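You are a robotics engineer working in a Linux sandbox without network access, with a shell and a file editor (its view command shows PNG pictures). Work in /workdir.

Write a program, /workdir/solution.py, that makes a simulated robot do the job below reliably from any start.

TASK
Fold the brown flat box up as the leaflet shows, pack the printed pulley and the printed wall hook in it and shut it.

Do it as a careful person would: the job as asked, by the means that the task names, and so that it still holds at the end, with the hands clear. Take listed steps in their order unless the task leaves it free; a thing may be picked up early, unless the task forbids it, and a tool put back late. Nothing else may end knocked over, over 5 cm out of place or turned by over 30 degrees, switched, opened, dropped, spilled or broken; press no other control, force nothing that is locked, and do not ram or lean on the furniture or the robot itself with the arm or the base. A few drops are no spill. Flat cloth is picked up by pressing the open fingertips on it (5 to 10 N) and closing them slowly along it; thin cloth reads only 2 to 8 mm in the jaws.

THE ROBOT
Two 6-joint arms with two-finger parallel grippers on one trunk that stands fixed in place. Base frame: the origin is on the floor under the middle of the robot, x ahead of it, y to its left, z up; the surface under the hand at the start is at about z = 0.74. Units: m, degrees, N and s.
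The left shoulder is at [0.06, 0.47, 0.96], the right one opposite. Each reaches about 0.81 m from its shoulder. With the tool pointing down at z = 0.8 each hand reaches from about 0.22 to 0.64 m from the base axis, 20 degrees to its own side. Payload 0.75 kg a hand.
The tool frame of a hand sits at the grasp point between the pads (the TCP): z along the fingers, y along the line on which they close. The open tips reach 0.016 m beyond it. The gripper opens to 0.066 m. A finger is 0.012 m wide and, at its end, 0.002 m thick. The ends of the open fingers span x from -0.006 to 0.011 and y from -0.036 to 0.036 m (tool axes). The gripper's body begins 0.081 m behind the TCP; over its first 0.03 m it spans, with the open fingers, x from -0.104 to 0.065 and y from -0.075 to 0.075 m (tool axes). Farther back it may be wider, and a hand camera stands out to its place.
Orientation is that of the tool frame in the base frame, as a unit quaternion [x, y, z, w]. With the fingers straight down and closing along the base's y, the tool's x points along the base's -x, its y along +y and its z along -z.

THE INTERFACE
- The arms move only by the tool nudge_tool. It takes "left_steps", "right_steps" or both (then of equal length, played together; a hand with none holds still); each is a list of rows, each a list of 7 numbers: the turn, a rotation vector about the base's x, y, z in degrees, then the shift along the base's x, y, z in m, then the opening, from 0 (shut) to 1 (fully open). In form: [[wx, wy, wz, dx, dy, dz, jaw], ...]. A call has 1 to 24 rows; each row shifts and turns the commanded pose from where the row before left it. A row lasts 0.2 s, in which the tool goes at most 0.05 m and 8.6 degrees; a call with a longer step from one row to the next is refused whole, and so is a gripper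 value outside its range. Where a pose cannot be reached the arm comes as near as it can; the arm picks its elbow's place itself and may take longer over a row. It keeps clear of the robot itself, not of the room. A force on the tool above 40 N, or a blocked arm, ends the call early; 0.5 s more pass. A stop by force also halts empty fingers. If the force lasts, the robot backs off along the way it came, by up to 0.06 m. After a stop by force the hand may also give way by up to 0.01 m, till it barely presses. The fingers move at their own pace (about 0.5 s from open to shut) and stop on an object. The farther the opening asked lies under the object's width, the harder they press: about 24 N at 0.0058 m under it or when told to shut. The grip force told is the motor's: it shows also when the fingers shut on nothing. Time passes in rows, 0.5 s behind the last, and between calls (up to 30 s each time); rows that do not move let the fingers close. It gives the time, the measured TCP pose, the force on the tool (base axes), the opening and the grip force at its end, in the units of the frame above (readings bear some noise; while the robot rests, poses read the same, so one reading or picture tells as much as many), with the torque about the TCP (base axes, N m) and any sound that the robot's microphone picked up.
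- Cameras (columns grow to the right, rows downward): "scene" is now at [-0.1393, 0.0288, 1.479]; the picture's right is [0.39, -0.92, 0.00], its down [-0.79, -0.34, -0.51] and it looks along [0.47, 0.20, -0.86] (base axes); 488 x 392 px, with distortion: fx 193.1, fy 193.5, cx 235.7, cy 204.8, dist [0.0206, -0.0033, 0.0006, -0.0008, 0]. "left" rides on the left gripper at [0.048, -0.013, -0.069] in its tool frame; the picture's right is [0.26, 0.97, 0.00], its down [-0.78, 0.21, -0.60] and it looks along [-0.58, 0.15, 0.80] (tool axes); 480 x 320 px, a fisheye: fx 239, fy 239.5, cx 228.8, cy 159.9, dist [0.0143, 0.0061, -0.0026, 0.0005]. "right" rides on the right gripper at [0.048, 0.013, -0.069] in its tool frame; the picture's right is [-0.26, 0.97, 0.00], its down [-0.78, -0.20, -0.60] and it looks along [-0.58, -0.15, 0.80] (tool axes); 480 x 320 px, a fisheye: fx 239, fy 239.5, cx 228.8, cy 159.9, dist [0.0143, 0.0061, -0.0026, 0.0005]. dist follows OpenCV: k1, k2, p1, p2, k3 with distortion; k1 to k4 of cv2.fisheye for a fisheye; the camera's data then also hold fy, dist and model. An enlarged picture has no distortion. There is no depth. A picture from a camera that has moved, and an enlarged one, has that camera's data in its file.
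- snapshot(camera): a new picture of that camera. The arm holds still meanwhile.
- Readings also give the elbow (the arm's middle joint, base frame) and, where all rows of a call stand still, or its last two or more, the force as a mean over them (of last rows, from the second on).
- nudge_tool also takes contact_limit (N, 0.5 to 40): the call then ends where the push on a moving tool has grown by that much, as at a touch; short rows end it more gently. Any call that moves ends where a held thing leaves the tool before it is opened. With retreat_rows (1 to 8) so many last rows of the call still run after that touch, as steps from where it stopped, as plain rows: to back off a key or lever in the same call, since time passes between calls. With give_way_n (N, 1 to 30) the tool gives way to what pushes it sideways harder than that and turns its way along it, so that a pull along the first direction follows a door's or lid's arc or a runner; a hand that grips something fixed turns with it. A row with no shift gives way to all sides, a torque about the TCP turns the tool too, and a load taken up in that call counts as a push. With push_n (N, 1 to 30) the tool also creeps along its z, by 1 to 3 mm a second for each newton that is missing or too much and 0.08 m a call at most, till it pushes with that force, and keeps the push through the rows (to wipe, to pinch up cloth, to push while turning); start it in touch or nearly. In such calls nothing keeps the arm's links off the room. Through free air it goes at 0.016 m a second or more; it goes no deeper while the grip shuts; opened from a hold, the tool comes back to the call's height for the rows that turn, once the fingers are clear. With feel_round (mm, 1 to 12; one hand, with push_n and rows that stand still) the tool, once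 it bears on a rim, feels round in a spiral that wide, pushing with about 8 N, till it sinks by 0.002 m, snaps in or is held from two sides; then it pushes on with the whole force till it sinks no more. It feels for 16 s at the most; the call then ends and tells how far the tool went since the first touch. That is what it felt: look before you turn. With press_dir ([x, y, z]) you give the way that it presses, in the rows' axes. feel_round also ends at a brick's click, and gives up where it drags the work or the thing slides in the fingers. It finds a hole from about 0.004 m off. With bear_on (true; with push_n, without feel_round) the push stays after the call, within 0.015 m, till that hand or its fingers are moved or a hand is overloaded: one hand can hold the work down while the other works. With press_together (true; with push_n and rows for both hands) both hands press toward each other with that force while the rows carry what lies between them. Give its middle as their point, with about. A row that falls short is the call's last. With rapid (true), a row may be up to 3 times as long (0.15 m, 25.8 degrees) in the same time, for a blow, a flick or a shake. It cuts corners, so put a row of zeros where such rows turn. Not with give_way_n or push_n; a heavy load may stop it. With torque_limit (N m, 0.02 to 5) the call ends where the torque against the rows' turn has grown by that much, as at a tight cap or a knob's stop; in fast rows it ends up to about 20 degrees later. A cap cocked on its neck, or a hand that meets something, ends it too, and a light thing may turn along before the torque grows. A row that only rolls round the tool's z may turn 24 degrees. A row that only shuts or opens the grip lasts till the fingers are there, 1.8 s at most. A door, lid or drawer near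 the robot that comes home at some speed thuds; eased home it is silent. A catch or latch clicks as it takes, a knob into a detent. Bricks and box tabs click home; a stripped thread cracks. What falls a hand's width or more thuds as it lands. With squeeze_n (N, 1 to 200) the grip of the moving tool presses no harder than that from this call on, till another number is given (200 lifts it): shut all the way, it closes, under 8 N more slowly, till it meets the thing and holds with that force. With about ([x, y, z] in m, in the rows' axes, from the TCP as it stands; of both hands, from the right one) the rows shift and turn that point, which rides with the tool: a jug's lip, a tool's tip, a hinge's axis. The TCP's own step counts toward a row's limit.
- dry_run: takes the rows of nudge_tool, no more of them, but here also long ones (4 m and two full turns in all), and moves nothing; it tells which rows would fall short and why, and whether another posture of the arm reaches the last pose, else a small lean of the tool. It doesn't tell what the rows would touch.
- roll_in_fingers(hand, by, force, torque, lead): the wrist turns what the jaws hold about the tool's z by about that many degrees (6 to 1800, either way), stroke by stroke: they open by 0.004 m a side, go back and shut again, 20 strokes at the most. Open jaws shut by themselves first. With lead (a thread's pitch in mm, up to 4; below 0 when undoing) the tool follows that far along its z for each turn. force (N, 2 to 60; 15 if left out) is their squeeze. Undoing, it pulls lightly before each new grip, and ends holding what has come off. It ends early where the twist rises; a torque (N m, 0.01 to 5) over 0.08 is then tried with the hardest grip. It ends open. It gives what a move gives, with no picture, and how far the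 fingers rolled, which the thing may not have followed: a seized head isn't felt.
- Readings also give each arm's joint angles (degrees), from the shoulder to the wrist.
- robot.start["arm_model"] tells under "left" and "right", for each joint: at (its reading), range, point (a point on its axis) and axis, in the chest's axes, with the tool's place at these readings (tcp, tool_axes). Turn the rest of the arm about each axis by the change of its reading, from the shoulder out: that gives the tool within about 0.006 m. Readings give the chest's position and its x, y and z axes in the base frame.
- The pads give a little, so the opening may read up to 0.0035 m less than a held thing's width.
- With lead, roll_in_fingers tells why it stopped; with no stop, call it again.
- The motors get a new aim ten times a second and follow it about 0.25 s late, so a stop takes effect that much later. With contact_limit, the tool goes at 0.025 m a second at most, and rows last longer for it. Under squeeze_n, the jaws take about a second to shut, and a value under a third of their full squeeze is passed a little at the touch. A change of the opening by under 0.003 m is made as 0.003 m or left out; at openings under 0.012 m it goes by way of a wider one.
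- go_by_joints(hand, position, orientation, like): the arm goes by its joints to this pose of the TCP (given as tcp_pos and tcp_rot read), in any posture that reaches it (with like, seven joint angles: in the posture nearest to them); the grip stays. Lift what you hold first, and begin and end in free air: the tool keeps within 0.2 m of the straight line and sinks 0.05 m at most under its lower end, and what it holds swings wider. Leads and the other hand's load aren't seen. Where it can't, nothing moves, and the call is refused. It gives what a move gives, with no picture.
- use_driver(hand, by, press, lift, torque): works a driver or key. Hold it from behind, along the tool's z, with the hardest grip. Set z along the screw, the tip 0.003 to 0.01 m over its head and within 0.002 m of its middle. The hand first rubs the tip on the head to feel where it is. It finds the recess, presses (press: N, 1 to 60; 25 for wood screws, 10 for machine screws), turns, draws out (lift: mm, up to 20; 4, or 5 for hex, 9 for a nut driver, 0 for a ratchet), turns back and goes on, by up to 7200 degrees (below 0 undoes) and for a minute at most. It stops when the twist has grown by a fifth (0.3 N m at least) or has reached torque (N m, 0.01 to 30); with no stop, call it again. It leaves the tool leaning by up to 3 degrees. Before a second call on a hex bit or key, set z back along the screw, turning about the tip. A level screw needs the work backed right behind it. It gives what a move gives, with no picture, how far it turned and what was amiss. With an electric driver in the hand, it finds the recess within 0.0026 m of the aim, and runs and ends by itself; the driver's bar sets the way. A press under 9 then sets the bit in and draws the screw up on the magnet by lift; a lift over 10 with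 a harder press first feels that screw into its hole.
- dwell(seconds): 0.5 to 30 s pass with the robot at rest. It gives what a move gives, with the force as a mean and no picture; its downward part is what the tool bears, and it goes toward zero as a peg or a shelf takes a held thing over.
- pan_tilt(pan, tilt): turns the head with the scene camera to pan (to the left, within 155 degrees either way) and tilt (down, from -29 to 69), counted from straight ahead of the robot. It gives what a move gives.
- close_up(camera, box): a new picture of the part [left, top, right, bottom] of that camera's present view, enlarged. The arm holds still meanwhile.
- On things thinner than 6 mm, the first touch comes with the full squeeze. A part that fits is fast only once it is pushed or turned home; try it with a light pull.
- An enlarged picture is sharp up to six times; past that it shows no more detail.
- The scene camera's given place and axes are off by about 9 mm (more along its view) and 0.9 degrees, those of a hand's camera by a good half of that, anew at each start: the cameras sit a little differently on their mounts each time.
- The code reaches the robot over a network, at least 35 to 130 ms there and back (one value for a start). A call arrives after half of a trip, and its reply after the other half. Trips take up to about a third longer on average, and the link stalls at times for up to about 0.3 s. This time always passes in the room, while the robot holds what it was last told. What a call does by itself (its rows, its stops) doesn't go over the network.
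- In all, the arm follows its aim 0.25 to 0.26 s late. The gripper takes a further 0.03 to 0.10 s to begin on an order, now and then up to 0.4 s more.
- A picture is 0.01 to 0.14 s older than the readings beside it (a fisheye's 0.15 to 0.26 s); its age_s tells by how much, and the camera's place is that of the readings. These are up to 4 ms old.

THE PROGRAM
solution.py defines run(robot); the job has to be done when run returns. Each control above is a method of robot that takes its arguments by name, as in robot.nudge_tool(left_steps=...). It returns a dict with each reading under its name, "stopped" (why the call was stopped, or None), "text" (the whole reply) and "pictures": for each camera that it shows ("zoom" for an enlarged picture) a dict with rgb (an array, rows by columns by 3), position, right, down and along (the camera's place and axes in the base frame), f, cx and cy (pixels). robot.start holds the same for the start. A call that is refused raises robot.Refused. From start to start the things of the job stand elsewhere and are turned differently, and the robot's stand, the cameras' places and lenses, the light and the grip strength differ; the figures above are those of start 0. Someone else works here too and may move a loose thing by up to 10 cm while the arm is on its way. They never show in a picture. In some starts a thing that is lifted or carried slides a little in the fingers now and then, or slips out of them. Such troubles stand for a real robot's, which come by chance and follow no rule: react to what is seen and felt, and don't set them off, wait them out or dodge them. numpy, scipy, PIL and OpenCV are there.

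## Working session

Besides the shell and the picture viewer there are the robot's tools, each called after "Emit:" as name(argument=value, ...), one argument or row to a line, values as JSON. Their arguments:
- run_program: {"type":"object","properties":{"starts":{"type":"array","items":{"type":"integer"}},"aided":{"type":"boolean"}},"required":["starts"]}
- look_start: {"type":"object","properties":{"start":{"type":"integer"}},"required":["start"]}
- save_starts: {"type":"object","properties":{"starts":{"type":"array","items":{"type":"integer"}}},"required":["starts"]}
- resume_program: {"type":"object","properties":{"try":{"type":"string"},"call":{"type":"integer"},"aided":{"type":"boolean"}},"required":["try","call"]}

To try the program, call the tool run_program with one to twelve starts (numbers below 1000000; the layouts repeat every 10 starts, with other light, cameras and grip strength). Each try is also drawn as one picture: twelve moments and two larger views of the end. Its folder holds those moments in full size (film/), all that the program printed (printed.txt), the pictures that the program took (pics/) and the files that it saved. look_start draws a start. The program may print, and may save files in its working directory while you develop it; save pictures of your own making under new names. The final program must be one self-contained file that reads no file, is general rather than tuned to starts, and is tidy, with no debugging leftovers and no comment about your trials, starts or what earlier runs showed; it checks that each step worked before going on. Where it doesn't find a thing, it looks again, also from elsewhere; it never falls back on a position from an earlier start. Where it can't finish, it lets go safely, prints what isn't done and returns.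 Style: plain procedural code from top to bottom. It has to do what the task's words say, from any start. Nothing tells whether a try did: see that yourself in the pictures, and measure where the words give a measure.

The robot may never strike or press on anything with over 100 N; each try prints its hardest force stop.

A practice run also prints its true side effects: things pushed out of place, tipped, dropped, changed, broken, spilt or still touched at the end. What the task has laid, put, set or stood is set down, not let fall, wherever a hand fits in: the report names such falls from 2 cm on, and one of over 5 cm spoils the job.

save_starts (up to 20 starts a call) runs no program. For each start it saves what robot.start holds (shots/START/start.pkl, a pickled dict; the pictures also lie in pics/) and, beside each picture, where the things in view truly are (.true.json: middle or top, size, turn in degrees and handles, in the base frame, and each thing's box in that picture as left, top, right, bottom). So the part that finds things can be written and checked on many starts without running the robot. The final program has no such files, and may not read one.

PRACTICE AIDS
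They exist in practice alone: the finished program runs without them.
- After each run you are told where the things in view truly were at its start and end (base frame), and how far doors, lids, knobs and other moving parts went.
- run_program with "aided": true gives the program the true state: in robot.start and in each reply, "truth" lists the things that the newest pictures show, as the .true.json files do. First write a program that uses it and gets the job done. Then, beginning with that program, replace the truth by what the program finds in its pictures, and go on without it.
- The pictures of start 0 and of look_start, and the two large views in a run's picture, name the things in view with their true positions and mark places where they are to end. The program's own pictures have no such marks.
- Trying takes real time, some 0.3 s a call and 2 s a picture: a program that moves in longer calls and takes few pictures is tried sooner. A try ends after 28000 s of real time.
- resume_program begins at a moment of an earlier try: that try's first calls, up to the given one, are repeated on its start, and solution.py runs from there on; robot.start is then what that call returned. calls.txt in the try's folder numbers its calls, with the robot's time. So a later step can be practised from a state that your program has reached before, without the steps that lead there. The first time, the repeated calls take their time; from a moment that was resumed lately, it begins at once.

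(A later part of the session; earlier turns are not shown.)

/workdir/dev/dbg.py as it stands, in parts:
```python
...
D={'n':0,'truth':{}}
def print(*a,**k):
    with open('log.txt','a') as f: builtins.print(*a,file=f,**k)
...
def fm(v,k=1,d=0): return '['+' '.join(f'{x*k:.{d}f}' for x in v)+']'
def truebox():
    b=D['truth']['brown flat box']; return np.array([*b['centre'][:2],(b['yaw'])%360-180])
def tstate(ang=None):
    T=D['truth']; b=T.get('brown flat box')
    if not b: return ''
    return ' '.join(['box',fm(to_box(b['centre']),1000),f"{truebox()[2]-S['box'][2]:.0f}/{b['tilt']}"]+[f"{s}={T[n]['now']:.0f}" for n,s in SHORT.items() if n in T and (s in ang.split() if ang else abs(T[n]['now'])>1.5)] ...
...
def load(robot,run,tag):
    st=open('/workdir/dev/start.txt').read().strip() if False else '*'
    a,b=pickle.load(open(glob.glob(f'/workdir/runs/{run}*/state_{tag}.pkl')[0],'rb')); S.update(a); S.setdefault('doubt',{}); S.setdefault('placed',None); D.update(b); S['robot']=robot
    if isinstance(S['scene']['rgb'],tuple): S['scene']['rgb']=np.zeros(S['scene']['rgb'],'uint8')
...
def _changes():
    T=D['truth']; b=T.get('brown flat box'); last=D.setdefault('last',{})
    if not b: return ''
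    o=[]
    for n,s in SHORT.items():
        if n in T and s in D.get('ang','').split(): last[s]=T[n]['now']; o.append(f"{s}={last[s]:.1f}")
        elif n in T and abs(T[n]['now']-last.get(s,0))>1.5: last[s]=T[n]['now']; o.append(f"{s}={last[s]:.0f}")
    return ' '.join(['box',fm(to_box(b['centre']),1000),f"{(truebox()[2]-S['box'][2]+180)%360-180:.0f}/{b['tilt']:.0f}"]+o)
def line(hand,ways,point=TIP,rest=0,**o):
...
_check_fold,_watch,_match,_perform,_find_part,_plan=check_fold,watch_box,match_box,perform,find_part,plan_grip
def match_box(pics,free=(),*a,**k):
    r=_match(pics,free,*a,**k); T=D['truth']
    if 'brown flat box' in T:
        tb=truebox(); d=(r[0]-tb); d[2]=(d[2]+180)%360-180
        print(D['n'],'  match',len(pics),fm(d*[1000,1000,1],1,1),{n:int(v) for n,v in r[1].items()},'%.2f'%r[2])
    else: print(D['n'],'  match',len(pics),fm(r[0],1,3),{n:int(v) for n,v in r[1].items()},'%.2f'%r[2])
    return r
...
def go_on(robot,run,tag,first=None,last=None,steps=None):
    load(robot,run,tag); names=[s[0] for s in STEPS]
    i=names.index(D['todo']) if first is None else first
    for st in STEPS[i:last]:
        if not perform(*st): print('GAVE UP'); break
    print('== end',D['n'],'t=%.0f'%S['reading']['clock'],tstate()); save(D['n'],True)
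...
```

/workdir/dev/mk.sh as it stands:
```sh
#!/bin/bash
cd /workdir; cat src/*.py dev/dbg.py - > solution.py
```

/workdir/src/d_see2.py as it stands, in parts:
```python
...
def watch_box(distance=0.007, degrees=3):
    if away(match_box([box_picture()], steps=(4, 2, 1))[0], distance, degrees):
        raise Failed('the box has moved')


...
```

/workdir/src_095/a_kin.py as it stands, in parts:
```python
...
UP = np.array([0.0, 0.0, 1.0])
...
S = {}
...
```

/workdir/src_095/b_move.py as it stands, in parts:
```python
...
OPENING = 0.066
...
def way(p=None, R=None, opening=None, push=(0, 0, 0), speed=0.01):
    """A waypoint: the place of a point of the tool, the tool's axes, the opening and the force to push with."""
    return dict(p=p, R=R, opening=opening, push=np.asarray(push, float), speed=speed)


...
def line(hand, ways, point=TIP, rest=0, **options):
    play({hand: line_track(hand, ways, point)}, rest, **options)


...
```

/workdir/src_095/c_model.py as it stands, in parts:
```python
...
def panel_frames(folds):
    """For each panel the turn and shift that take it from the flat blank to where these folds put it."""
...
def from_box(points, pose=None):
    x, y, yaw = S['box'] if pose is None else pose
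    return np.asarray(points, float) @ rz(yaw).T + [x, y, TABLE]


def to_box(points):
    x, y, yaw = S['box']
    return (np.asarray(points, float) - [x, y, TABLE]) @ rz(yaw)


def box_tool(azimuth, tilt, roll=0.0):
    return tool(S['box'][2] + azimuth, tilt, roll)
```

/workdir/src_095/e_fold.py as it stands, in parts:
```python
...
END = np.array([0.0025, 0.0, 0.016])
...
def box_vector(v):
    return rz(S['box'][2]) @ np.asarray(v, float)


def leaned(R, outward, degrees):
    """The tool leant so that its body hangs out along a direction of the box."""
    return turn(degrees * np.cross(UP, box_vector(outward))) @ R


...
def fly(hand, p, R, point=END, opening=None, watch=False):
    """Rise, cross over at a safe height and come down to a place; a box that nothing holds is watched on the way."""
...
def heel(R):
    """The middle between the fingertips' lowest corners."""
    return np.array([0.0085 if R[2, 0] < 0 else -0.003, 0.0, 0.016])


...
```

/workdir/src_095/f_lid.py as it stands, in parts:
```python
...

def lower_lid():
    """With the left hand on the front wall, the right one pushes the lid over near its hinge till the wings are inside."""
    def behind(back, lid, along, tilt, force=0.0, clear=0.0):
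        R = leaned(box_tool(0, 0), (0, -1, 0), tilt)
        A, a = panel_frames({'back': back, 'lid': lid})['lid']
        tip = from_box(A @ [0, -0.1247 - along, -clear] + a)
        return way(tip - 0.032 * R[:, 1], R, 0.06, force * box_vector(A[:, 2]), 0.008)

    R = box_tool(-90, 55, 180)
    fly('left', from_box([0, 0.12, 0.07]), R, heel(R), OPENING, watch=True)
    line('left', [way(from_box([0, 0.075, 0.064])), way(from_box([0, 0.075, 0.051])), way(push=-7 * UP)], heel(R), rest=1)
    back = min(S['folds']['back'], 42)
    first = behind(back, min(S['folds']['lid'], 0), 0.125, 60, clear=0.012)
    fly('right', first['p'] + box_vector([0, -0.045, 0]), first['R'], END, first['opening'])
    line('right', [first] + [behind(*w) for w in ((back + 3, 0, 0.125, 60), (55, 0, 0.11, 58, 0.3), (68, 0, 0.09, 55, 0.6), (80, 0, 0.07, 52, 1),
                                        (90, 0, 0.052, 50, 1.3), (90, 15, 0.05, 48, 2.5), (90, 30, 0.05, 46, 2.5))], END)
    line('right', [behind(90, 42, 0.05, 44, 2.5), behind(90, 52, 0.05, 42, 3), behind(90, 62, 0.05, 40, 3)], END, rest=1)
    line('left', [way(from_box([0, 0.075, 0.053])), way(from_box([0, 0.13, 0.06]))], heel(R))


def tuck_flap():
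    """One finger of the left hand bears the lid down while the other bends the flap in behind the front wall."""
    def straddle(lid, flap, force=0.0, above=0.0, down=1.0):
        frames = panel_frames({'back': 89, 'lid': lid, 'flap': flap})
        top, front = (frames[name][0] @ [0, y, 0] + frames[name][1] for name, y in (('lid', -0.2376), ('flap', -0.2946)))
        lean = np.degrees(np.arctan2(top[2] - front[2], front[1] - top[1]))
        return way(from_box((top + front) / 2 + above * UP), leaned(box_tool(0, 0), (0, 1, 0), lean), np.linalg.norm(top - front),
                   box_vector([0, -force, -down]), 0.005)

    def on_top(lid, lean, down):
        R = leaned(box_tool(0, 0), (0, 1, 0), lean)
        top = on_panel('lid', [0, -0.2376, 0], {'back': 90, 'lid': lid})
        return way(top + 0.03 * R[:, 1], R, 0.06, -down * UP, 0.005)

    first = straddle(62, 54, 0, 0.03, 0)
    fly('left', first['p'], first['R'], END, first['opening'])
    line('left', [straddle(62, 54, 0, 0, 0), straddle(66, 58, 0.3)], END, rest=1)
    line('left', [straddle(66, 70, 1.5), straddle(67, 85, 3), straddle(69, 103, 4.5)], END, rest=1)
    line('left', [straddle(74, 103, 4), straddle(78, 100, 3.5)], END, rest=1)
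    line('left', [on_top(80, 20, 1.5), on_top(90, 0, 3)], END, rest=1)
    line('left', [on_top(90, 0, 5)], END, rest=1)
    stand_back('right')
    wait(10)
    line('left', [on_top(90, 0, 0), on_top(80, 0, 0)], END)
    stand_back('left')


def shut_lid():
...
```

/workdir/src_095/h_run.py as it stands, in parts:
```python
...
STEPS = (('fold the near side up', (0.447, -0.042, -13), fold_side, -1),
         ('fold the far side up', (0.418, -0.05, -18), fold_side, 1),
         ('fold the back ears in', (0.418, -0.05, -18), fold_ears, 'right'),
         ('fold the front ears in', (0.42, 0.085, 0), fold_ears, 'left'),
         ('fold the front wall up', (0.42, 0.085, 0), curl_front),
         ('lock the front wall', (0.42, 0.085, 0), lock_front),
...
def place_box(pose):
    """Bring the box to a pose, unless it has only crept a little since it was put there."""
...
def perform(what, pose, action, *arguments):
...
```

Emit:
resume_program(
  try="097_start12347",
  call=447,
  aided=true,
)

```text
start 12347: the program ran to its end; ended at 976 s after 60 calls; force stops 0; side effects: none; picture: runs/099_start12347/film.png
truly, at the start (base frame, m): brown flat box middle [0.483, 0.05, 0.742], turned 164.0 degrees; printed pulley middle [0.655, 0.1, 0.749], turned 90.0 degrees; brown flat box inside top [0.483, 0.049, 0.743], turned 164.0 degrees; printed wall hook middle [0.639, -0.081, 0.749], turned -109.0 degrees; brown flat box right front ear middle [0.41, 0.178, 0.741], turned to 0.0 degrees (shut 90.0, open 0.0); brown flat box right side middle [0.382, 0.079, 0.742], turned to 0.0 degrees (shut 90.0, open 0.0); brown flat box front wall middle [0.511, 0.147, 0.741], turned to 0.0 degrees (shut 90.0, open 0.0); brown flat box wall top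 middle [0.519, 0.173, 0.741], turned to 0.0 degrees (shut 90.0, open 0.0); pin cap middle [0.375, 0.345, 0.746], turned 90.0 degrees; brown flat box inner wall middle [0.526, 0.199, 0.741], turned to 0.0 degrees (shut 90.0, open 0.0); gear crank middle [0.445, 0.372, 0.754], turned -90.0 degrees; brown flat box right back ear middle [0.354, -0.017, 0.742], turned to 0.0 degrees (shut 90.0, open 0.0); folded teal t-shirt middle [0.392, -0.515, 0.771], turned -89.0 degrees; pin cap middle [0.375, 0.4, 0.746], turned 90.0 degrees; folded teal t-shirt middle [0.395, -0.51, 0.75], turned -91.0 degrees; brown flat box back wall middle [0.456, -0.047, 0.741], turned to -0.0 degrees (shut 90.0, open 0.0)
truly, at the end (base frame, m): brown flat box middle [0.413, 0.055, 0.741], turned -175.0 degrees; printed pulley middle [0.382, 0.042, 0.752], turned 125.0 degrees; brown flat box inside top [0.414, 0.054, 0.743], turned -175.0 degrees; brown flat box wall top middle [0.407, 0.129, 0.789], turned to 91.6 degrees (shut 90.0, open 0.0); brown flat box front wall middle [0.407, 0.132, 0.766], turned to 89.5 degrees (shut 90.0, open 0.0); brown flat box right front ear middle [0.355, 0.124, 0.766], turned to 89.6 degrees (shut 90.0, open 0.0); brown flat box inner wall middle [0.408, 0.125, 0.766], turned to 88.9 degrees (shut 90.0, open 0.0); brown flat box lid flap middle [0.408, 0.121, 0.767], turned to 84.4 degrees (shut 90.0, open 0.0); brown flat box left front ear middle [0.46, 0.133, 0.766], turned to 89.6 degrees (shut 90.0, open 0.0); brown flat box lid middle [0.414, 0.048, 0.788], turned to 93.8 degrees (shut 90.0, open 0.0); brown flat box right lid wing middle [0.339, 0.045, 0.77], turned to 94.5 degrees (shut 90.0, open 0.0); brown flat box right side middle [0.332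, 0.049, 0.766], turned to 89.4 degrees (shut 90.0, open 0.0); folded teal t-shirt middle [0.392, -0.515, 0.771], turned -89.0 degrees; pin cap middle [0.375, 0.345, 0.746], turned 90.0 degrees; brown flat box left lid wing middle [0.491, 0.058, 0.77], turned to 88.2 degrees (shut 90.0, open 0.0); brown flat box left side middle [0.495, 0.062, 0.766], turned to 89.4 degrees (shut 90.0, open 0.0)
truly, parts that move: brown flat box right front ear turns from 90 (shut) to 0 (open) degrees: 0 at the start, -2.9 to 125.6 on the way, 89.6 at the end; brown flat box right side turns from 90 (shut) to 0 (open) degrees: 0 at the start, 0 to 135.5 on the way, 89.4 at the end; brown flat box front wall turns from 90 (shut) to 0 (open) degrees: 0 at the start, -0.2 to 95.6 on the way, 89.5 at the end; brown flat box wall top turns from 90 (shut) to 0 (open) degrees: 0 at the start, -0.2 to 97.5 on the way, 91.6 at the end; brown flat box inner wall turns from 90 (shut) to 0 (open) degrees: 0 at the start, 0 to 106.7 on the way, 88.9 at the end; brown flat box right back ear turns from 90 (shut) to 0 (open) degrees: 0 at the start, -2.3 to 151.3 on the way, 89.5 at the end; brown flat box back wall turns from 90 (shut) to 0 (open) degrees: -0 at the start, -1.1 to 90.5 on the way, 87.4 at the end; brown flat box lid flap turns from 90 (shut) to 0 (open) degrees: 0 at the start, -22.4 to 96.7 on the way, 84.4 at the end
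```

```bash
cd /workdir && d=$(ls -d runs/* | tail -1); grep -v "rise:" $d/log.txt | cut -c1-140 | head -24; tail -1 $d/log.txt
```

```text
== 447 pack the wall hook t=856 box [-4 1 1] 0/0 sN=89 sF=89 fN=90 fF=90 bN=90 bF=90 F=89 T=89 I=90 B=40 wN=96 wF=88 P=56
448   match 1 [3.5 -2.5 -0.4] {'back': 40, 'lid': 0} 0.93
448 located [0.383 0.003 -19.400] None box [-4 1 1] 0/0 sN=89 sF=89 fN=90 fF=90 bN=90 bF=90 F=89 T=89 I=90 B=40 wN=96 wF=88 P=56 t=856
450 found wall hook [0.606 -0.195] 264 1 0.90 ([0.606, -0.193, 0.749], -96.0, 0)
451   match 1 [3.5 -2.5 -0.4] {'back': 40, 'lid': 0} 0.93
451 located [0.383 0.003 -19.400] None box [-4 1 1] 0/0 sN=89 sF=89 fN=90 fF=90 bN=90 bF=90 F=89 T=89 I=90 B=40 wN=96 wF=88 P=56 t=856
451 plan right 10 0 [-0 -0 0]
453 grip_part:8 r [252 -109 65] e [-1 0 -0] F [-10 -12 3] g65.7/0 box [-4 1 1] 0/0
455 grip_part:17 r [260 -100 5] e [-1 -0 -1] F [-13 -17 5] g33.4/0 box [-4 1 1] 0/0
456 grip_part:18 r [262 -99 5] e [1 1 0] F [-2 -2 4] g6.0/23 box [-4 1 1] 0/0
457 carry_in:3 r [245 -117 110] e [-3 -2 -8] F [-1 -1 -8] g6.1/23 box [-4 1 1] 0/0
459   match 1 [3.5 -2.5 -0.4] {} 0.93
460 lower_part:2 r [24 11 10] e [-2 1 2] F [1 5 10] g6.0/23 box [-9 -25 1] -2/0
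461 release:1 r [23 9 7] e [-3 -1 -1] F [-1 -4 -5] g20.1/0 box [-9 -25 1] -2/0
462 release:2 r [13 2 82] e [-1 -1 -5] F [4 17 -6] g20.1/0 box [-9 -25 1] -2/0
466 found wall hook [0.421 -0.018] 252 1 0.94 ([0.415, -0.017, 0.752], -108.0, 0)
467   match 1 [1.5 -2.5 0.0] {'back': 39, 'lid': 0} 0.93
467 located [0.367 -0.020 -21.000] None box [-2 2 1] 0/0 sN=89 sF=89 fN=90 fF=90 bN=90 bF=90 F=89 T=89 I=90 B=39 wN=96 wF=88 P=56 t=884
== 467 shut the lid t=884 box [-2 2 1] 0/0 sN=89 sF=89 fN=90 fF=90 bN=90 bF=90 F=89 T=89 I=90 B=39 wN=96 wF=88 P=56
468   match 1 [1.5 -2.5 0.0] {'back': 39, 'lid': 0} 0.93
468 located [0.367 -0.020 -21.000] None box [-2 2 1] 0/0 sN=89 sF=89 fN=90 fF=90 bN=90 bF=90 F=89 T=89 I=90 B=39 wN=96 wF=88 P=56 t=884
470   match 1 [1.5 -2.5 0.0] {} 0.93
472   match 1 [1.5 -2.5 0.0] {} 0.92
473 take_front_wall:4 l [-0 73 19] e [-0 -0 -1] F [5 -3 5] g39.9/0 box [-2 2 1] 0/0
== end 507 t=976 box [-7 29 1] 2/0 sN=89 sF=89 fN=90 fF=90 bN=90 bF=90 F=90 T=92 I=89 B=87 L=94 wN=94 wF=88 P=84
```

```bash
cd /workdir && python3 - <<'EOF'
s=open('dev/dbg.py').read()
s=s.replace("""    return ' '.join(['box',fm(to_box(b['centre']),1000),f"{(truebox()""","""    for n in ('pulley','wall hook'):
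        t=T.get('printed '+n)
        if t and D.get('todo','').endswith(n): o.append(n[0]+fm(to_box(t['centre']),1000)+'t%d'%t['tilt'])
    return ' '.join(['box',fm(to_box(b['centre']),1000),f"{(truebox()""")
s=s.replace("""def match_box(pics,free=(),*a,**k):""","""def watch_box(*a):
    if D.get('todo','').startswith('pack'):
        try: _watch(*a)
        finally: print(D['n'],'watched',_changes())
    else: _watch(*a)
def match_box(pics,free=(),*a,**k):""")
open('dev/dbg.py','w').write(s)
EOF
dev/mk.sh <<'EOF'
def run(robot):
    go_on(robot,'097_start999999',462,11,12)
EOF
```

```text
(no output)
```

Emit:
resume_program(
  try="097_start999999",
  call=462,
  aided=true,
)

```text
start 999999: the program ran to its end; ended at 899 s after 20 calls; force stops 1, the hardest at 40 N; side effects: none; picture: runs/100_start999999/film.png
truly, at the start (base frame, m): brown flat box middle [0.421, -0.054, 0.741], turned -165.0 degrees; printed pulley middle [0.597, 0.15, 0.749], turned 81.0 degrees; brown flat box inside top [0.422, -0.055, 0.743], turned -165.0 degrees; printed wall hook middle [0.649, -0.184, 0.749], turned -116.0 degrees; planet gear middle [0.41, 0.772, 0.752], turned 112.0 degrees; planet gear middle [0.385, 0.695, 0.752], turned 101.0 degrees; ring gear middle [0.56, 0.715, 0.748], turned -90.0 degrees; sun gear middle [0.385, 0.535, 0.769], turned -83.0 degrees; gear set base middle [0.535, 0.54, 0.763], turned -90.0 degrees; folded teal t-shirt middle [0.392, -0.515, 0.771], turned -89.0 degrees; folded teal t-shirt middle [0.395, -0.511, 0.75], turned -91.0 degrees; pin cap middle [0.375, 0.455, 0.746], turned 90.0 degrees; pin cap middle [0.375, 0.4, 0.746], turned 90.0 degrees
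truly, at the end (base frame, m): brown flat box middle [0.368, -0.01, 0.741], turned 159.0 degrees; printed pulley middle [0.337, -0.001, 0.752], turned 85.0 degrees; brown flat box inside top [0.368, -0.012, 0.743], turned 159.0 degrees; printed wall hook middle [0.408, -0.019, 0.752], turned -110.0 degrees; brown flat box lid flap middle [0.29, -0.217, 0.883], turned to 55.9 degrees (shut 90.0, open 0.0); brown flat box left lid wing middle [0.383, -0.186, 0.834], turned to 93.8 degrees (shut 90.0, open 0.0); brown flat box wall top middle [0.394, 0.059, 0.79], turned to 89.2 degrees (shut 90.0, open 0.0); brown flat box lid middle [0.309, -0.168, 0.818], turned to -0.7 degrees (shut 90.0, open 0.0); brown flat box front wall middle [0.395, 0.062, 0.766], turned to 89.4 degrees (shut 90.0, open 0.0); brown flat box inner wall middle [0.393, 0.055, 0.766], turned to 89.9 degrees (shut 90.0, open 0.0); folded teal t-shirt middle [0.392, -0.515, 0.771], turned -89.0 degrees; pin cap middle [0.375, 0.345, 0.746], turned 90.0 degrees; folded teal t-shirt middle [0.395, -0.511, 0.75], turned -91.0 degrees; brown flat box right lid wing middle [0.242, -0.132, 0.834], turned to 94.6 degrees (shut 90.0, open 0.0); brown flat box right side middle [0.292, 0.019, 0.766], turned to 89.2 degrees (shut 90.0, open 0.0); gear crank middle [0.445, 0.372, 0.754], turned -90.0 degrees
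truly, parts that move: brown flat box lid flap turns from 90 (shut) to 0 (open) degrees: 0 at the start, -12.5 to 96.3 on the way, 55.9 at the end; brown flat box right lid wing turns from 90 (shut) to 0 (open) degrees: 0 at the start, 0 to 158.2 on the way, 94.6 at the end; brown flat box lid turns from 90 (shut) to 0 (open) degrees: 0 at the start, -12.3 to 11.6 on the way, -0.7 at the end; brown flat box inner wall turns from 90 (shut) to 0 (open) degrees: 0 at the start, 0 to 107.7 on the way, 89.9 at the end; brown flat box wall top turns from 90 (shut) to 0 (open) degrees: -0 at the start, -0.2 to 97.5 on the way, 89.2 at the end; brown flat box front wall turns from 90 (shut) to 0 (open) degrees: -0 at the start, -0.2 to 95.6 on the way, 89.4 at the end; brown flat box right front ear turns from 90 (shut) to 0 (open) degrees: -0 at the start, -0.1 to 125.5 on the way, 89.6 at the end; brown flat box left front ear turns from 90 (shut) to 0 (open) degrees: -0 at the start, -1.2 to 128.8 on the way, 89.6 at the end
```

```bash
cd /workdir && d=$(ls -d runs/* | tail -1); grep -v "rise:" $d/log.txt | cut -c1-140 | tail -n +7| head -24
```

```text
466 plan right 10 0 [-0 -0 0]
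468 grip_part:8 r [238 -110 64] e [1 -1 -1] F [-11 -14 3] g66.0/0 box [-4 -3 1] 0/0 w[253 -120 9]t0
470 grip_part:17 r [247 -102 6] e [2 1 0] F [-14 -17 5] g33.3/0 box [-4 -3 1] 0/0 w[253 -120 9]t0
471 grip_part:18 r [250 -100 6] e [4 3 1] F [0 1 5] g5.8/33 box [-4 -3 1] 0/0 w[258 -121 12]t7
472 carry_in:3 r [234 -120 112] e [1 -3 -6] F [4 4 -8] g5.8/33 box [-4 -3 1] 0/0 w[242 -142 119]t6
474   match 1 [5.0 1.5 -0.2] {} 0.91
474 watched box [-4 -3 1] 0/0 w[36 -4 113]t32
475 lower_part:2 r [25 13 12] e [-0 3 4] F [-5 -18 10] g5.8/34 box [-5 -15 1] -1/0 w[34 -9 14]t6
476 release:1 r [25 13 11] e [-0 2 4] F [-0 -3 -4] g19.7/0 box [-5 -15 1] -1/0 w[36 -10 12]t0
477 release:2 r [18 -1 82] e [1 -1 -5] F [4 17 -5] g19.7/0 box [-5 -15 1] -1/0 w[36 -10 12]t0
481 found wall hook [0.416 -0.018] 252 1 0.87 ([0.408, -0.019, 0.752], -110.0, 0)
482   match 1 [5.5 1.0 0.0] {'back': 41, 'lid': -1} 0.93
482 located [0.373 -0.009 -21.000] None box [-5 -3 1] 0/0 sN=89 sF=89 fN=90 fF=90 bN=88 bF=89 F=89 T=89 I=90 B=40 wN=95 wF=94 P=56 t=898
== end 482 t=898 box [-5 -3 1] 0/0 sN=89 sF=89 fN=90 fF=90 bN=88 bF=89 F=89 T=89 I=90 B=40 wN=95 wF=94 P=56
```

```bash
cd /workdir && python3 - <<'EOF'
def sub(f,a,b):
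    s=open(f).read(); assert s.count(a)==1,(f,a,s.count(a)); open(f,'w').write(s.replace(a,b))
s=open('src/f_lid.py').read()
i=s.index('def lower_lid():'); j=s.index('def tuck_flap():')
s=s[:i]+'''def push_lid():
    """Push the lid over near its hinge till the back wall stands and the wings are inside."""
    def behind(back, lid, along, tilt, force=0.0, clear=0.0):
        R = leaned(box_tool(0, 0), (0, -1, 0), tilt)
        A, a = panel_frames({'back': back, 'lid': lid})['lid']
        tip = from_box(A @ [0, -0.1247 - along, -clear] + a)
        return way(tip - 0.032 * R[:, 1], R, 0.06, force * box_vector(A[:, 2]), 0.008)

    back = min(S['folds']['back'], 42)
    first = behind(back, min(S['folds']['lid'], 0), 0.125, 60, clear=0.012)
    fly('right', first['p'] + box_vector([0, -0.045, 0]), first['R'], END, first['opening'])
    line('right', [first] + [behind(*w) for w in ((back + 3, 0, 0.125, 60), (55, 0, 0.11, 58, 0.3), (68, 0, 0.09, 55, 0.6),
                                                  (80, 0, 0.07, 52, 1), (90, 0, 0.052, 50, 1.3), (90, 15, 0.05, 48, 2.5),
                                                  (90, 30, 0.05, 46, 2.5))], END)
    line('right', [behind(90, 42, 0.05, 44, 2.5), behind(90, 52, 0.05, 42, 3), behind(90, 62, 0.05, 40, 3)], END, rest=1)


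def push_back_wall():
    """A lid whose crease has set would land on the back ears if it were pushed, so push the back wall by its top."""
    def behind(back, force=0.0):
        A, a = panel_frames({'back': back})['back']
        return way(from_box(A @ [0, -0.119, 0] + a), box_tool(90, 52), 0.04, force * box_vector(A[:, 2]), 0.006)

    first = behind(45)
    fly('right', first['p'] + box_vector([0, -0.03, 0.01]), first['R'], END, first['opening'])
    line('right', [first, behind(58, 0.5), behind(70, 1.5), behind(80, 2), behind(90, 2.5)], END, rest=1)


def lower_lid():
    """While the left hand bears on the front wall, the right one brings the lid over; it stays there to back it."""
    R = box_tool(-90, 55, 180)
    fly('left', from_box([0, 0.12, 0.07]), R, heel(R), OPENING, watch=True)
    line('left', [way(from_box([0, 0.075, 0.064])), way(from_box([0, 0.075, 0.051])), way(push=-7 * UP)], heel(R), rest=1)
    if S['folds']['lid'] < 25:
        push_lid()
    else:
        push_back_wall()
    line('left', [way(from_box([0, 0.075, 0.053])), way(from_box([0, 0.13, 0.06]))], heel(R))


'''+s[j:]
open('src/f_lid.py','w').write(s)
EOF
tail -5 runs/091_start0/log.txt | cut -c1-150; grep -n "^57[6-9]" runs/091_start0/log.txt | cut -c1-170
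dev/mk.sh <<'EOF'
def run(robot):
    load(robot,'091_start0',578); S['folds'].update(back=51,lid=50,flap=45); D['ang']='B L P'; D['film']=('push_back_wall','tuck_flap'); D['at']=(0,-0.02,0.17)
    perform(*STEPS[12]); print(tstate())
EOF
```

```text
578 rise:2 l [0 63 210] e [0 -1 0] F [-2 1 -8] g59.9/0 box [1 10 1] 1/0 bF=88 L=54 P=24
box [1 10 1] 1/0 sN=89 sF=89 fN=90 fF=90 bN=90 bF=88 F=89 T=90 I=89 B=87 L=54 wN=90 wF=94 P=24
583   match 3 [-2.5 -10.5 -1.6] {'lid': -2} 0.53
the lid stands at only -2 degrees
box [1 10 1] 1/0 sN=89 sF=89 fN=90 fF=90 bN=90 bF=88 F=89 T=90 I=89 B=87 L=54 wN=90 wF=94 P=24
24:577 run:0 l [2 63 68] e [2 -1 -3] F [-2 2 -6] g59.9/0 box [1 10 1] 1/0 B=87 L=84 P=20
25:578 rise:2 l [0 63 210] e [0 -1 0] F [-2 1 -8] g59.9/0 box [1 10 1] 1/0 bF=88 L=54 P=24
```

Emit:
resume_program(
  try="091_start0",
  call=578,
  aided=true,
)

```text
start 0: the program ran to its end; ended at 1431 s after 179 calls; force stops 0; side effects: none; picture: runs/101_start0/film.png
truly, at the start (base frame, m): brown flat box middle [0.435, 0.032, 0.741], turned 151.0 degrees; printed pulley middle [0.636, 0.155, 0.749], turned 121.0 degrees; brown flat box inside top [0.434, 0.03, 0.743], turned 151.0 degrees; printed wall hook middle [0.626, -0.047, 0.749], turned -62.0 degrees; planet gear middle [0.385, 0.695, 0.752], turned 101.0 degrees; planet gear middle [0.41, 0.772, 0.752], turned 112.0 degrees; brown flat box lid middle [0.339, -0.139, 0.741], turned to -0.0 degrees (shut 90.0, open 0.0); brown flat box back wall middle [0.386, -0.056, 0.741], turned to -0.0 degrees (shut 90.0, open 0.0); brown flat box right lid wing middle [0.254, -0.095, 0.741], turned to 0.0 degrees (shut 90.0, open 0.0); brown flat box left lid wing middle [0.42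, -0.189, 0.741], turned to 0.0 degrees (shut 90.0, open 0.0); brown flat box lid flap middle [0.294, -0.218, 0.741], turned to 0.0 degrees (shut 90.0, open 0.0); brown flat box right back ear middle [0.294, -0.004, 0.741], turned to 0.0 degrees (shut 90.0, open 0.0); brown flat box left back ear middle [0.478, -0.107, 0.741], turned to 0.0 degrees (shut 90.0, open 0.0); sun gear middle [0.385, 0.535, 0.769], turned -83.0 degrees; brown flat box right side middle [0.343, 0.084, 0.741], turned to -0.0 degrees (shut 90.0, open 0.0); brown flat box left side middle [0.527, -0.02, 0.741], turned to -0.0 degrees (shut 90.0, open 0.0)
truly, at the end (base frame, m): brown flat box middle [0.414, 0.078, 0.741], turned -175.0 degrees; printed pulley middle [0.386, 0.067, 0.752], turned 154.0 degrees; brown flat box inside top [0.414, 0.076, 0.743], turned -175.0 degrees; printed wall hook middle [0.438, 0.072, 0.752], turned 95.0 degrees; brown flat box wall top middle [0.407, 0.151, 0.79], turned to 89.4 degrees (shut 90.0, open 0.0); brown flat box lid flap middle [0.421, 0.005, 0.926], turned to 60.5 degrees (shut 90.0, open 0.0); brown flat box front wall middle [0.407, 0.154, 0.766], turned to 89.4 degrees (shut 90.0, open 0.0); brown flat box right front ear middle [0.355, 0.146, 0.766], turned to 89.6 degrees (shut 90.0, open 0.0); brown flat box inner wall middle [0.408, 0.147, 0.766], turned to 89.8 degrees (shut 90.0, open 0.0); brown flat box right lid wing middle [0.345, -0.011, 0.849], turned to 90.1 degrees (shut 90.0, open 0.0); brown flat box right side middle [0.333, 0.07, 0.766], turned to 89.2 degrees (shut 90.0, open 0.0); brown flat box lid middle [0.423, -0.022, 0.848], turned to 49.6 degrees (shut 90.0, open 0.0); folded teal t-shirt middle [0.392, -0.515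, 0.771], turned -89.0 degrees; brown flat box left side middle [0.496, 0.085, 0.766], turned to 89.2 degrees (shut 90.0, open 0.0); pin cap middle [0.375, 0.345, 0.746], turned 90.0 degrees; folded teal t-shirt middle [0.395, -0.511, 0.75], turned -91.0 degrees
truly, parts that move: brown flat box lid turns from 90 (shut) to 0 (open) degrees: -0 at the start, -0 to 80.2 on the way, 49.6 at the end; brown flat box back wall turns from 90 (shut) to 0 (open) degrees: -0 at the start, -0 to 90.5 on the way, 47.5 at the end; brown flat box right lid wing turns from 90 (shut) to 0 (open) degrees: 0 at the start, 0 to 90.3 on the way, 90.1 at the end; brown flat box left lid wing turns from 90 (shut) to 0 (open) degrees: 0 at the start, 0 to 94 on the way, 93.8 at the end; brown flat box lid flap turns from 90 (shut) to 0 (open) degrees: 0 at the start, 0 to 122.6 on the way, 60.5 at the end; brown flat box right back ear turns from 90 (shut) to 0 (open) degrees: 0 at the start, 0 to 90.1 on the way, 87.3 at the end; brown flat box left back ear turns from 90 (shut) to 0 (open) degrees: 0 at the start, 0 to 90.1 on the way, 87.4 at the end; brown flat box right side turns from 90 (shut) to 0 (open) degrees: -0 at the start, -0 to 89.3 on the way, 89.2 at the end
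```

```bash
cd /workdir && d=$(ls -d runs/* | tail -1); grep -v "rise:" $d/log.txt | cut -c1-160 | head -60
```

```text
== 578 shut the lid t=1099 box [1 10 1] 1/0 sN=89 sF=89 fN=90 fF=90 bN=90 bF=88 F=89 T=90 I=89 B=87 L=54 wN=90 wF=94 P=24
579   match 1 [-0.5 -6.5 0.8] {'back': 51, 'lid': 49} 0.82
579 located [0.417 0.034 4.800] None box [1 6 1] -1/0 sN=89 sF=89 fN=90 fF=90 bN=88 bF=88 F=89 T=90 I=89 B=87 L=54 wN=90 wF=94 P=24 t=1099
581   match 1 [-0.5 -6.5 0.0] {} 0.82
583   match 1 [-0.5 -6.5 0.8] {} 0.81
584 lower_lid:4 l [-0 75 50] e [-0 -0 -1] F [-1 3 18] g65.9/0 box [1 6 1] -1/0 bN=88 bF=88 B=51.0 L=54.2 P=23.9
587 push_back_wall:8 r [4 -81 43] e [4 -3 -1] F [-11 -15 6] g39.8/0 box [1 6 2] -1/1 bN=90 bF=90 B=90.5 L=54.0 P=23.9
589 lower_lid:9 l [1 129 60] e [1 -1 0] F [9 -7 -10] g66.1/0 box [1 37 1] 1/0 bN=88 B=60.0 L=53.5 P=23.9
593 tuck_flap:16 l [1 49 96] e [1 -0 -2] F [13 -17 -2] g51.8/0 box [0 46 1] 1/0 B=34.8 L=77.6 P=111.9
595 tuck_flap:17 l [-2 38 86] e [-2 -6 1] F [12 -14 -5] g36.7/0 box [0 48 1] 1/0 B=43.8 L=55.5 P=59.2
597 tuck_flap:18 l [-1 44 66] e [-1 -5 1] F [2 -3 4] g39.8/0 box [0 48 1] 1/0 bF=88 B=44.1 L=55.4 P=59.2
599 tuck_flap:19 l [-1 69 44] e [-1 3 -7] F [-12 16 1] g59.8/0 box [0 48 1] 1/0 B=44.4 L=55.3 P=59.2
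601 tuck_flap:20 l [-2 70 41] e [-2 4 -10] F [0 -1 5] g59.8/0 box [0 48 1] 1/0 B=44.5 L=55.3 P=59.2
606 tuck_flap:23 l [0 65 68] e [0 1 -2] F [-1 -0 -8] g59.8/0 box [0 48 1] 1/0 B=44.6 L=54.4 P=59.2
611   match 1 [3.5 -31.0 0.4] {} 0.34
Trying to shut the lid: the lid has sprung up.
614   match 1 [0.0 -8.5 -1.2] {'back': 49, 'lid': 50} 0.90
615   match 1 [0.0 -8.5 -1.2] {'back': 49, 'lid': 50} 0.90
615 located [0.414 0.073 4.800] None box [1 8 1] 1/0 sN=89 sF=89 fN=90 fF=90 bN=88 bF=88 F=89 T=90 I=89 B=45 L=54 wN=90 wF=94 P=59 t=1167
617   match 1 [0.0 -8.5 -1.2] {} 0.90
619   match 1 [0.0 -8.5 -1.6] {} 0.87
620 take_front_wall:4 l [-1 71 19] e [-1 -2 -1] F [2 -1 4] g39.8/0 box [1 8 1] 1/0 B=44.6 L=54.1 P=59.2
621 pinch:2 l [-1 72 17] e [-1 -1 -3] F [3 -3 5] g8.5/24 box [0 5 1] 1/0 B=44.9 L=53.2 P=59.2
622 take_front_wall:6 l [-1 72 17] e [-1 -1 -3] F [2 -2 12] g8.5/24 box [0 5 1] 1/0 B=44.9 L=53.2 P=59.2
623 carry_box:7 l [-1 76 17] e [-1 3 -3] F [-4 7 12] g8.5/23 box [2 10 1] 1/0 B=44.9 L=53.2 P=59.1
624   match 1 [-1.0 -10.0 -2.2] {'back': 49, 'lid': 50} 0.85
624 located [0.420 0.030 3.800] None box [2 10 1] 2/0 sN=89 sF=89 fN=90 fF=90 bN=88 bF=88 F=90 T=90 I=90 B=45 L=53 wN=90 wF=94 P=59 t=1180
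625 leave_front_wall:2 l [-2 72 67] e [-1 -1 -3] F [-2 2 -8] g40.5/0 box [2 10 1] 2/0 B=44.9 L=53.2 P=59.1
629   match 1 [-1.0 -10.0 -2.2] {} 0.84
631   match 1 [-1.0 -10.0 -2.2] {} 0.84
632 lower_lid:4 l [-1 74 51] e [-1 -1 -0] F [-6 4 18] g66.1/0 box [2 10 1] 2/0 B=44.9 L=53.2 P=59.1
635 push_back_wall:8 r [1 -76 47] e [1 2 3] F [-14 -13 9] g40.1/2 box [1 11 1] 2/0 bN=90 bF=90 B=90.5 L=52.6 P=59.1
637 lower_lid:9 l [0 129 61] e [0 -1 1] F [10 -6 -10] g66.1/0 box [0 37 1] 1/0 bN=88 B=59.4 L=52.6 P=59.1
641 tuck_flap:16 l [0 50 96] e [0 0 -1] F [14 -17 -1] g51.8/0 box [2 41 1] 1/0 B=45.8 L=70.9 P=122.3
643 tuck_flap:17 l [-4 37 86] e [-4 -7 1] F [13 -13 -5] g39.6/0 box [1 45 1] 1/0 B=47.3 L=57.0 P=67.9
645 tuck_flap:18 l [-3 44 66] e [-3 -5 -0] F [3 -3 5] g39.6/0 box [1 45 1] 1/0 bF=87 B=47.5 L=57.0 P=67.9
647 tuck_flap:19 l [-2 69 44] e [-2 3 -7] F [-12 15 2] g60.1/0 box [1 45 1] 1/0 B=47.9 L=56.8 P=67.9
649 tuck_flap:20 l [-4 71 38] e [-4 5 -13] F [-11 15 3] g59.9/0 box [1 45 1] 1/0 B=48.0 L=56.6 P=67.9
654 tuck_flap:23 l [1 64 67] e [1 -0 -4] F [-1 2 -8] g60.1/0 box [1 45 1] 1/0 B=48.0 L=54.7 P=67.0
659   match 1 [0.0 -9.0 -0.8] {} 0.63
Trying to shut the lid: the lid has sprung up.
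662   match 1 [-0.5 -7.5 -1.0] {'back': 49, 'lid': 50} 0.91
663   match 1 [-0.5 -8.0 -1.0] {'back': 51, 'lid': 48} 0.92
663 located [0.418 0.067 4.000] None box [1 8 1] 1/0 sN=89 sF=89 fN=90 fF=90 bN=87 bF=87 F=89 T=90 I=89 B=48 L=50 wN=90 wF=94 P=60 t=1256
665   match 1 [-0.5 -8.0 -1.0] {} 0.91
667   match 1 [-0.5 -8.0 -1.4] {} 0.88
668 take_front_wall:4 l [-0 72 20] e [-0 -1 0] F [3 -2 4] g40.0/0 box [1 8 1] 1/0 B=48.2 L=50.4 P=59.5
669 pinch:2 l [-1 73 18] e [-1 -0 -2] F [-3 4 4] g8.5/24 box [1 7 2] 1/0 B=48.1 L=50.3 P=59.5
670 take_front_wall:6 l [-0 73 18] e [-0 -0 -2] F [7 -6 16] g8.5/24 box [1 7 1] 1/0 B=48.1 L=50.3 P=59.5
671 carry_box:7 l [-1 77 18] e [-1 3 -2] F [-5 10 12] g8.5/24 box [1 10 1] 1/0 B=48.1 L=50.3 P=59.5
672   match 1 [-0.5 -9.0 -2.4] {'back': 51, 'lid': 48} 0.89
672 located [0.419 0.031 3.600] None box [1 9 1] 2/0 sN=89 sF=89 fN=90 fF=90 bN=87 bF=87 F=90 T=90 I=90 B=48 L=50 wN=90 wF=94 P=60 t=1268
673 leave_front_wall:2 l [-2 71 67] e [-0 -1 -3] F [-1 1 -7] g40.1/0 box [1 10 1] 2/0 B=48.1 L=50.3 P=59.5
677   match 1 [-1.5 -9.0 -1.6] {} 0.87
679   match 1 [-1.5 -9.0 -1.6] {} 0.87
680 lower_lid:4 l [-0 76 51] e [-0 1 -0] F [-2 2 18] g66.1/0 box [1 10 1] 2/0 B=48.1 L=50.3 P=59.5
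683 push_back_wall:8 r [4 -78 43] e [4 0 -0] F [-10 -11 6] g39.8/0 box [1 10 3] 2/1 bN=90 bF=90 B=90.5 L=50.3 P=59.5
685 lower_lid:9 l [-0 130 60] e [-0 0 0] F [10 -6 -9] g66.1/0 box [-0 37 1] 1/0 bN=88 B=59.9 L=51.0 P=59.5
689 tuck_flap:16 l [0 51 97] e [0 2 -0] F [15 -17 -1] g51.8/0 box [0 42 1] 1/0 B=45.7 L=70.7 P=121.2
691 tuck_flap:17 l [-3 38 87] e [-3 -6 2] F [13 -13 -5] g39.8/0 box [0 45 1] 1/0 B=46.7 L=56.6 P=70.2
```

```bash
cd /workdir && python3 - <<'EOF'
s=open('src/f_lid.py').read()
i=s.index('def push_back_wall():'); j=s.index('def lower_lid():')
s=s[:i]+'''def push_back_wall():
    """A lid whose crease has set would land on the back ears if it were pushed, so push on its hinge and bear down there."""
    def behind(back, force=0.0, down=0.0):
        A, a = panel_frames({'back': back})['back']
        return way(from_box(A @ [0, -0.1255, 0] + a), box_tool(90, min(126 - back, 60)), 0.04,
                   force * box_vector(A[:, 2]) - down * UP, 0.006)

    first = behind(45)
    fly('right', first['p'] + box_vector([0, -0.03, 0.01]), first['R'], END, first['opening'])
    line('right', [first, behind(58, 0.5), behind(70, 1.5), behind(80, 2), behind(90, 2.5, 1), behind(90, 2, 8)], END, rest=1)


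'''+s[j:]
open('src/f_lid.py','w').write(s)
EOF
dev/mk.sh <<'EOF'
def run(robot):
    load(robot,'091_start0',578); S['folds'].update(back=51,lid=50,flap=45); D['ang']='B L P'; D['film']=('push_back_wall','tuck_flap'); D['at']=(0,-0.02,0.17)
    place_box(STEPS[12][1])
    try: shut_lid()
    except Failed as e: print(e)
    print(tstate())
EOF
```

```text
(no output)
```

Emit:
resume_program(
  try="091_start0",
  call=578,
  aided=true,
)

```text
start 0: the program ran to its end; ended at 1166 s after 33 calls; force stops 0; side effects: none; picture: runs/102_start0/film.png
truly, at the start (base frame, m): brown flat box middle [0.435, 0.032, 0.741], turned 151.0 degrees; printed pulley middle [0.636, 0.155, 0.749], turned 121.0 degrees; brown flat box inside top [0.434, 0.03, 0.743], turned 151.0 degrees; printed wall hook middle [0.626, -0.047, 0.749], turned -62.0 degrees; planet gear middle [0.385, 0.695, 0.752], turned 101.0 degrees; planet gear middle [0.41, 0.772, 0.752], turned 112.0 degrees; brown flat box lid middle [0.339, -0.139, 0.741], turned to -0.0 degrees (shut 90.0, open 0.0); brown flat box back wall middle [0.386, -0.056, 0.741], turned to -0.0 degrees (shut 90.0, open 0.0); brown flat box right lid wing middle [0.254, -0.095, 0.741], turned to 0.0 degrees (shut 90.0, open 0.0); brown flat box left lid wing middle [0.42, -0.189, 0.741], turned to 0.0 degrees (shut 90.0, open 0.0); brown flat box lid flap middle [0.294, -0.218, 0.741], turned to 0.0 degrees (shut 90.0, open 0.0); brown flat box right back ear middle [0.294, -0.004, 0.741], turned to 0.0 degrees (shut 90.0, open 0.0); brown flat box left back ear middle [0.478, -0.107, 0.741], turned to 0.0 degrees (shut 90.0, open 0.0); sun gear middle [0.385, 0.535, 0.769], turned -83.0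 degrees; brown flat box right side middle [0.343, 0.084, 0.741], turned to -0.0 degrees (shut 90.0, open 0.0); brown flat box left side middle [0.527, -0.02, 0.741], turned to -0.0 degrees (shut 90.0, open 0.0)
truly, at the end (base frame, m): brown flat box middle [0.417, 0.043, 0.741], turned -176.0 degrees; printed pulley middle [0.388, 0.037, 0.752], turned 152.0 degrees; brown flat box inside top [0.417, 0.041, 0.743], turned -176.0 degrees; printed wall hook middle [0.439, 0.039, 0.752], turned 94.0 degrees; brown flat box wall top middle [0.412, 0.116, 0.79], turned to 89.8 degrees (shut 90.0, open 0.0); brown flat box lid flap middle [0.421, -0.012, 0.932], turned to 22.7 degrees (shut 90.0, open 0.0); brown flat box front wall middle [0.411, 0.119, 0.766], turned to 89.4 degrees (shut 90.0, open 0.0); brown flat box right front ear middle [0.359, 0.112, 0.766], turned to 89.6 degrees (shut 90.0, open 0.0); brown flat box inner wall middle [0.412, 0.112, 0.766], turned to 89.3 degrees (shut 90.0, open 0.0); folded teal t-shirt middle [0.392, -0.515, 0.771], turned -89.0 degrees; brown flat box right lid wing middle [0.346, -0.032, 0.846], turned to 90.3 degrees (shut 90.0, open 0.0); brown flat box right side middle [0.336, 0.036, 0.766], turned to 89.2 degrees (shut 90.0, open 0.0); pin cap middle [0.375, 0.345, 0.746], turned 90.0 degrees; brown flat box lid middle [0.424, -0.044, 0.848], turned to 54.9 degrees (shut 90.0, open 0.0); folded teal t-shirt middle [0.395, -0.511, 0.75], turned -91.0 degrees; brown flat box left lid wing middle [0.498, -0.02, 0.846], turned to 93.9 degrees (shut 90.0, open 0.0)
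truly, parts that move: brown flat box lid turns from 90 (shut) to 0 (open) degrees: -0 at the start, -0 to 91.2 on the way, 54.9 at the end; brown flat box back wall turns from 90 (shut) to 0 (open) degrees: -0 at the start, -0 to 90.5 on the way, 51.1 at the end; brown flat box right lid wing turns from 90 (shut) to 0 (open) degrees: 0 at the start, 0 to 90.3 on the way, 90.3 at the end; brown flat box left lid wing turns from 90 (shut) to 0 (open) degrees: 0 at the start, 0 to 94 on the way, 93.9 at the end; brown flat box lid flap turns from 90 (shut) to 0 (open) degrees: 0 at the start, 0 to 25.1 on the way, 22.7 at the end; brown flat box right back ear turns from 90 (shut) to 0 (open) degrees: 0 at the start, 0 to 90.1 on the way, 87.7 at the end; brown flat box left back ear turns from 90 (shut) to 0 (open) degrees: 0 at the start, 0 to 90.1 on the way, 90.1 at the end; brown flat box right side turns from 90 (shut) to 0 (open) degrees: -0 at the start, -0 to 89.3 on the way, 89.2 at the end
```

```bash
cd /workdir && d=$(ls -d runs/* | tail -1); grep -v "rise:" $d/log.txt | cut -c1-160 | head -30
```

```text
579   match 1 [-0.5 -6.5 0.8] {'back': 51, 'lid': 49} 0.82
579 located [0.417 0.034 4.800] None box [1 6 1] -1/0 sN=89 sF=89 fN=90 fF=90 bN=88 bF=88 F=89 T=90 I=89 B=87 L=54 wN=90 wF=94 P=24 t=1099
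581   match 1 [-0.5 -6.5 0.0] {} 0.82
583   match 1 [-0.5 -6.5 0.8] {} 0.82
584 lower_lid:4 l [-1 75 50] e [-1 0 -1] F [-6 6 18] g66.1/0 box [1 6 1] -1/0 bN=88 bF=88 B=51.0 L=54.2 P=23.9
587 push_back_wall:9 r [2 -82 47] e [2 -4 -4] F [2 -4 16] g40.1/1 box [1 6 1] -1/0 bN=90 bF=90 B=90.5 L=54.0 P=23.9
589 lower_lid:9 l [1 129 59] e [1 -1 -1] F [10 -7 -10] g66.1/0 box [1 6 1] -1/0 B=90.5 L=54.0 P=23.9
593 tuck_flap:16 l [-1 49 94] e [-1 -1 -3] F [13 -19 -3] g52.0/0 box [0 9 1] -1/0 B=90.5 L=71.5 P=25.0
595 tuck_flap:17 l [-2 38 87] e [-2 -5 2] F [12 -12 -4] g39.2/0 box [0 9 1] -1/0 B=90.5 L=78.4 P=25.1
597 tuck_flap:18 l [-1 43 69] e [-1 -5 3] F [2 -2 8] g39.2/0 box [0 9 1] -1/0 B=90.5 L=87.0 P=22.0
599 tuck_flap:19 l [-0 64 54] e [-0 -2 3] F [-12 15 9] g59.9/0 box [0 9 1] -1/0 B=87.5 L=91.1 P=3.8
601 tuck_flap:20 l [-0 64 54] e [-0 -2 3] F [-0 -1 16] g59.8/0 box [0 9 1] -1/0 B=87.5 L=91.1 P=3.5
606 tuck_flap:23 l [-1 64 70] e [-1 -0 -1] F [-1 1 -8] g59.9/0 box [0 9 1] -1/0 B=86.8 L=83.7 P=19.1
611   match 1 [0.0 -12.0 0.0] {} 0.50
the lid has sprung up
box [0 10 1] -1/0 sN=89 sF=89 fN=90 fF=90 bN=88 bF=90 F=89 T=90 I=89 B=51 L=55 wN=90 wF=94 P=23
```

```bash
cd /workdir && dev/mk.sh <<'EOF'
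def run(robot):
    load(robot,'101_start0',615); D['ang']='B L P'; D['film']=()
    place_box(STEPS[12][1])
    try: shut_lid()
    except Failed as e: print(e)
    print(tstate())
EOF
```

```text
(no output)
```

Emit:
resume_program(
  try="101_start0",
  call=615,
  aided=true,
)

```text
start 0: the program ran to its end; ended at 1255 s after 38 calls; force stops 0; side effects: none; picture: runs/103_start0/film.png
truly, at the start (base frame, m): brown flat box middle [0.435, 0.032, 0.741], turned 151.0 degrees; printed pulley middle [0.636, 0.155, 0.749], turned 121.0 degrees; brown flat box inside top [0.434, 0.03, 0.743], turned 151.0 degrees; printed wall hook middle [0.626, -0.047, 0.749], turned -62.0 degrees; planet gear middle [0.385, 0.695, 0.752], turned 101.0 degrees; planet gear middle [0.41, 0.772, 0.752], turned 112.0 degrees; brown flat box lid middle [0.339, -0.139, 0.741], turned to -0.0 degrees (shut 90.0, open 0.0); brown flat box back wall middle [0.386, -0.056, 0.741], turned to -0.0 degrees (shut 90.0, open 0.0); brown flat box right lid wing middle [0.254, -0.095, 0.741], turned to 0.0 degrees (shut 90.0, open 0.0); brown flat box left lid wing middle [0.42, -0.189, 0.741], turned to 0.0 degrees (shut 90.0, open 0.0); brown flat box lid flap middle [0.294, -0.218, 0.741], turned to 0.0 degrees (shut 90.0, open 0.0); brown flat box right back ear middle [0.294, -0.004, 0.741], turned to 0.0 degrees (shut 90.0, open 0.0); brown flat box left back ear middle [0.478, -0.107, 0.741], turned to 0.0 degrees (shut 90.0, open 0.0); sun gear middle [0.385, 0.535, 0.769], turned -83.0 degrees; brown flat box right side middle [0.343, 0.084, 0.741], turned to -0.0 degrees (shut 90.0, open 0.0); brown flat box left side middle [0.527, -0.02,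 0.741], turned to -0.0 degrees (shut 90.0, open 0.0)
truly, at the end (base frame, m): brown flat box middle [0.416, 0.063, 0.741], turned -175.0 degrees; brown flat box wall top middle [0.41, 0.137, 0.79], turned to 90.3 degrees (shut 90.0, open 0.0); brown flat box front wall middle [0.409, 0.14, 0.766], turned to 89.4 degrees (shut 90.0, open 0.0); brown flat box right front ear middle [0.357, 0.132, 0.766], turned to 89.6 degrees (shut 90.0, open 0.0); brown flat box inner wall middle [0.41, 0.133, 0.766], turned to 89.5 degrees (shut 90.0, open 0.0); brown flat box lid flap middle [0.41, 0.129, 0.767], turned to 85.1 degrees (shut 90.0, open 0.0); brown flat box lid middle [0.416, 0.056, 0.788], turned to 93.9 degrees (shut 90.0, open 0.0); brown flat box right lid wing middle [0.339, 0.053, 0.769], turned to 89.3 degrees (shut 90.0, open 0.0); brown flat box right side middle [0.334, 0.057, 0.766], turned to 89.5 degrees (shut 90.0, open 0.0); folded teal t-shirt middle [0.392, -0.515, 0.771], turned -89.0 degrees; pin cap middle [0.375, 0.345, 0.746], turned 90.0 degrees; brown flat box left side middle [0.497, 0.07, 0.766], turned to 89.5 degrees (shut 90.0, open 0.0); folded teal t-shirt middle [0.395, -0.511, 0.75], turned -91.0 degrees; gear crank middle [0.445, 0.372, 0.754], turned -90.0 degrees; brown flat box back wall middle [0.422, -0.014, 0.766], turned to 87.4 degrees (shut 90.0, open 0.0); pin cap middle [0.375, 0.4, 0.746], turned 90.0 degrees
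truly, parts that move: brown flat box lid turns from 90 (shut) to 0 (open) degrees: -0 at the start, -0 to 93.9 on the way, 93.9 at the end; brown flat box back wall turns from 90 (shut) to 0 (open) degrees: -0 at the start, -0 to 90.5 on the way, 87.4 at the end; brown flat box right lid wing turns from 90 (shut) to 0 (open) degrees: 0 at the start, 0 to 90.3 on the way, 89.3 at the end; brown flat box left lid wing turns from 90 (shut) to 0 (open) degrees: 0 at the start, 0 to 94 on the way, 91.7 at the end; brown flat box lid flap turns from 90 (shut) to 0 (open) degrees: 0 at the start, 0 to 111.9 on the way, 85.1 at the end; brown flat box right back ear turns from 90 (shut) to 0 (open) degrees: 0 at the start, 0 to 89.4 on the way, 89.4 at the end; brown flat box left back ear turns from 90 (shut) to 0 (open) degrees: 0 at the start, 0 to 89.4 on the way, 89.4 at the end; brown flat box right side turns from 90 (shut) to 0 (open) degrees: -0 at the start, -0 to 89.5 on the way, 89.5 at the end
```

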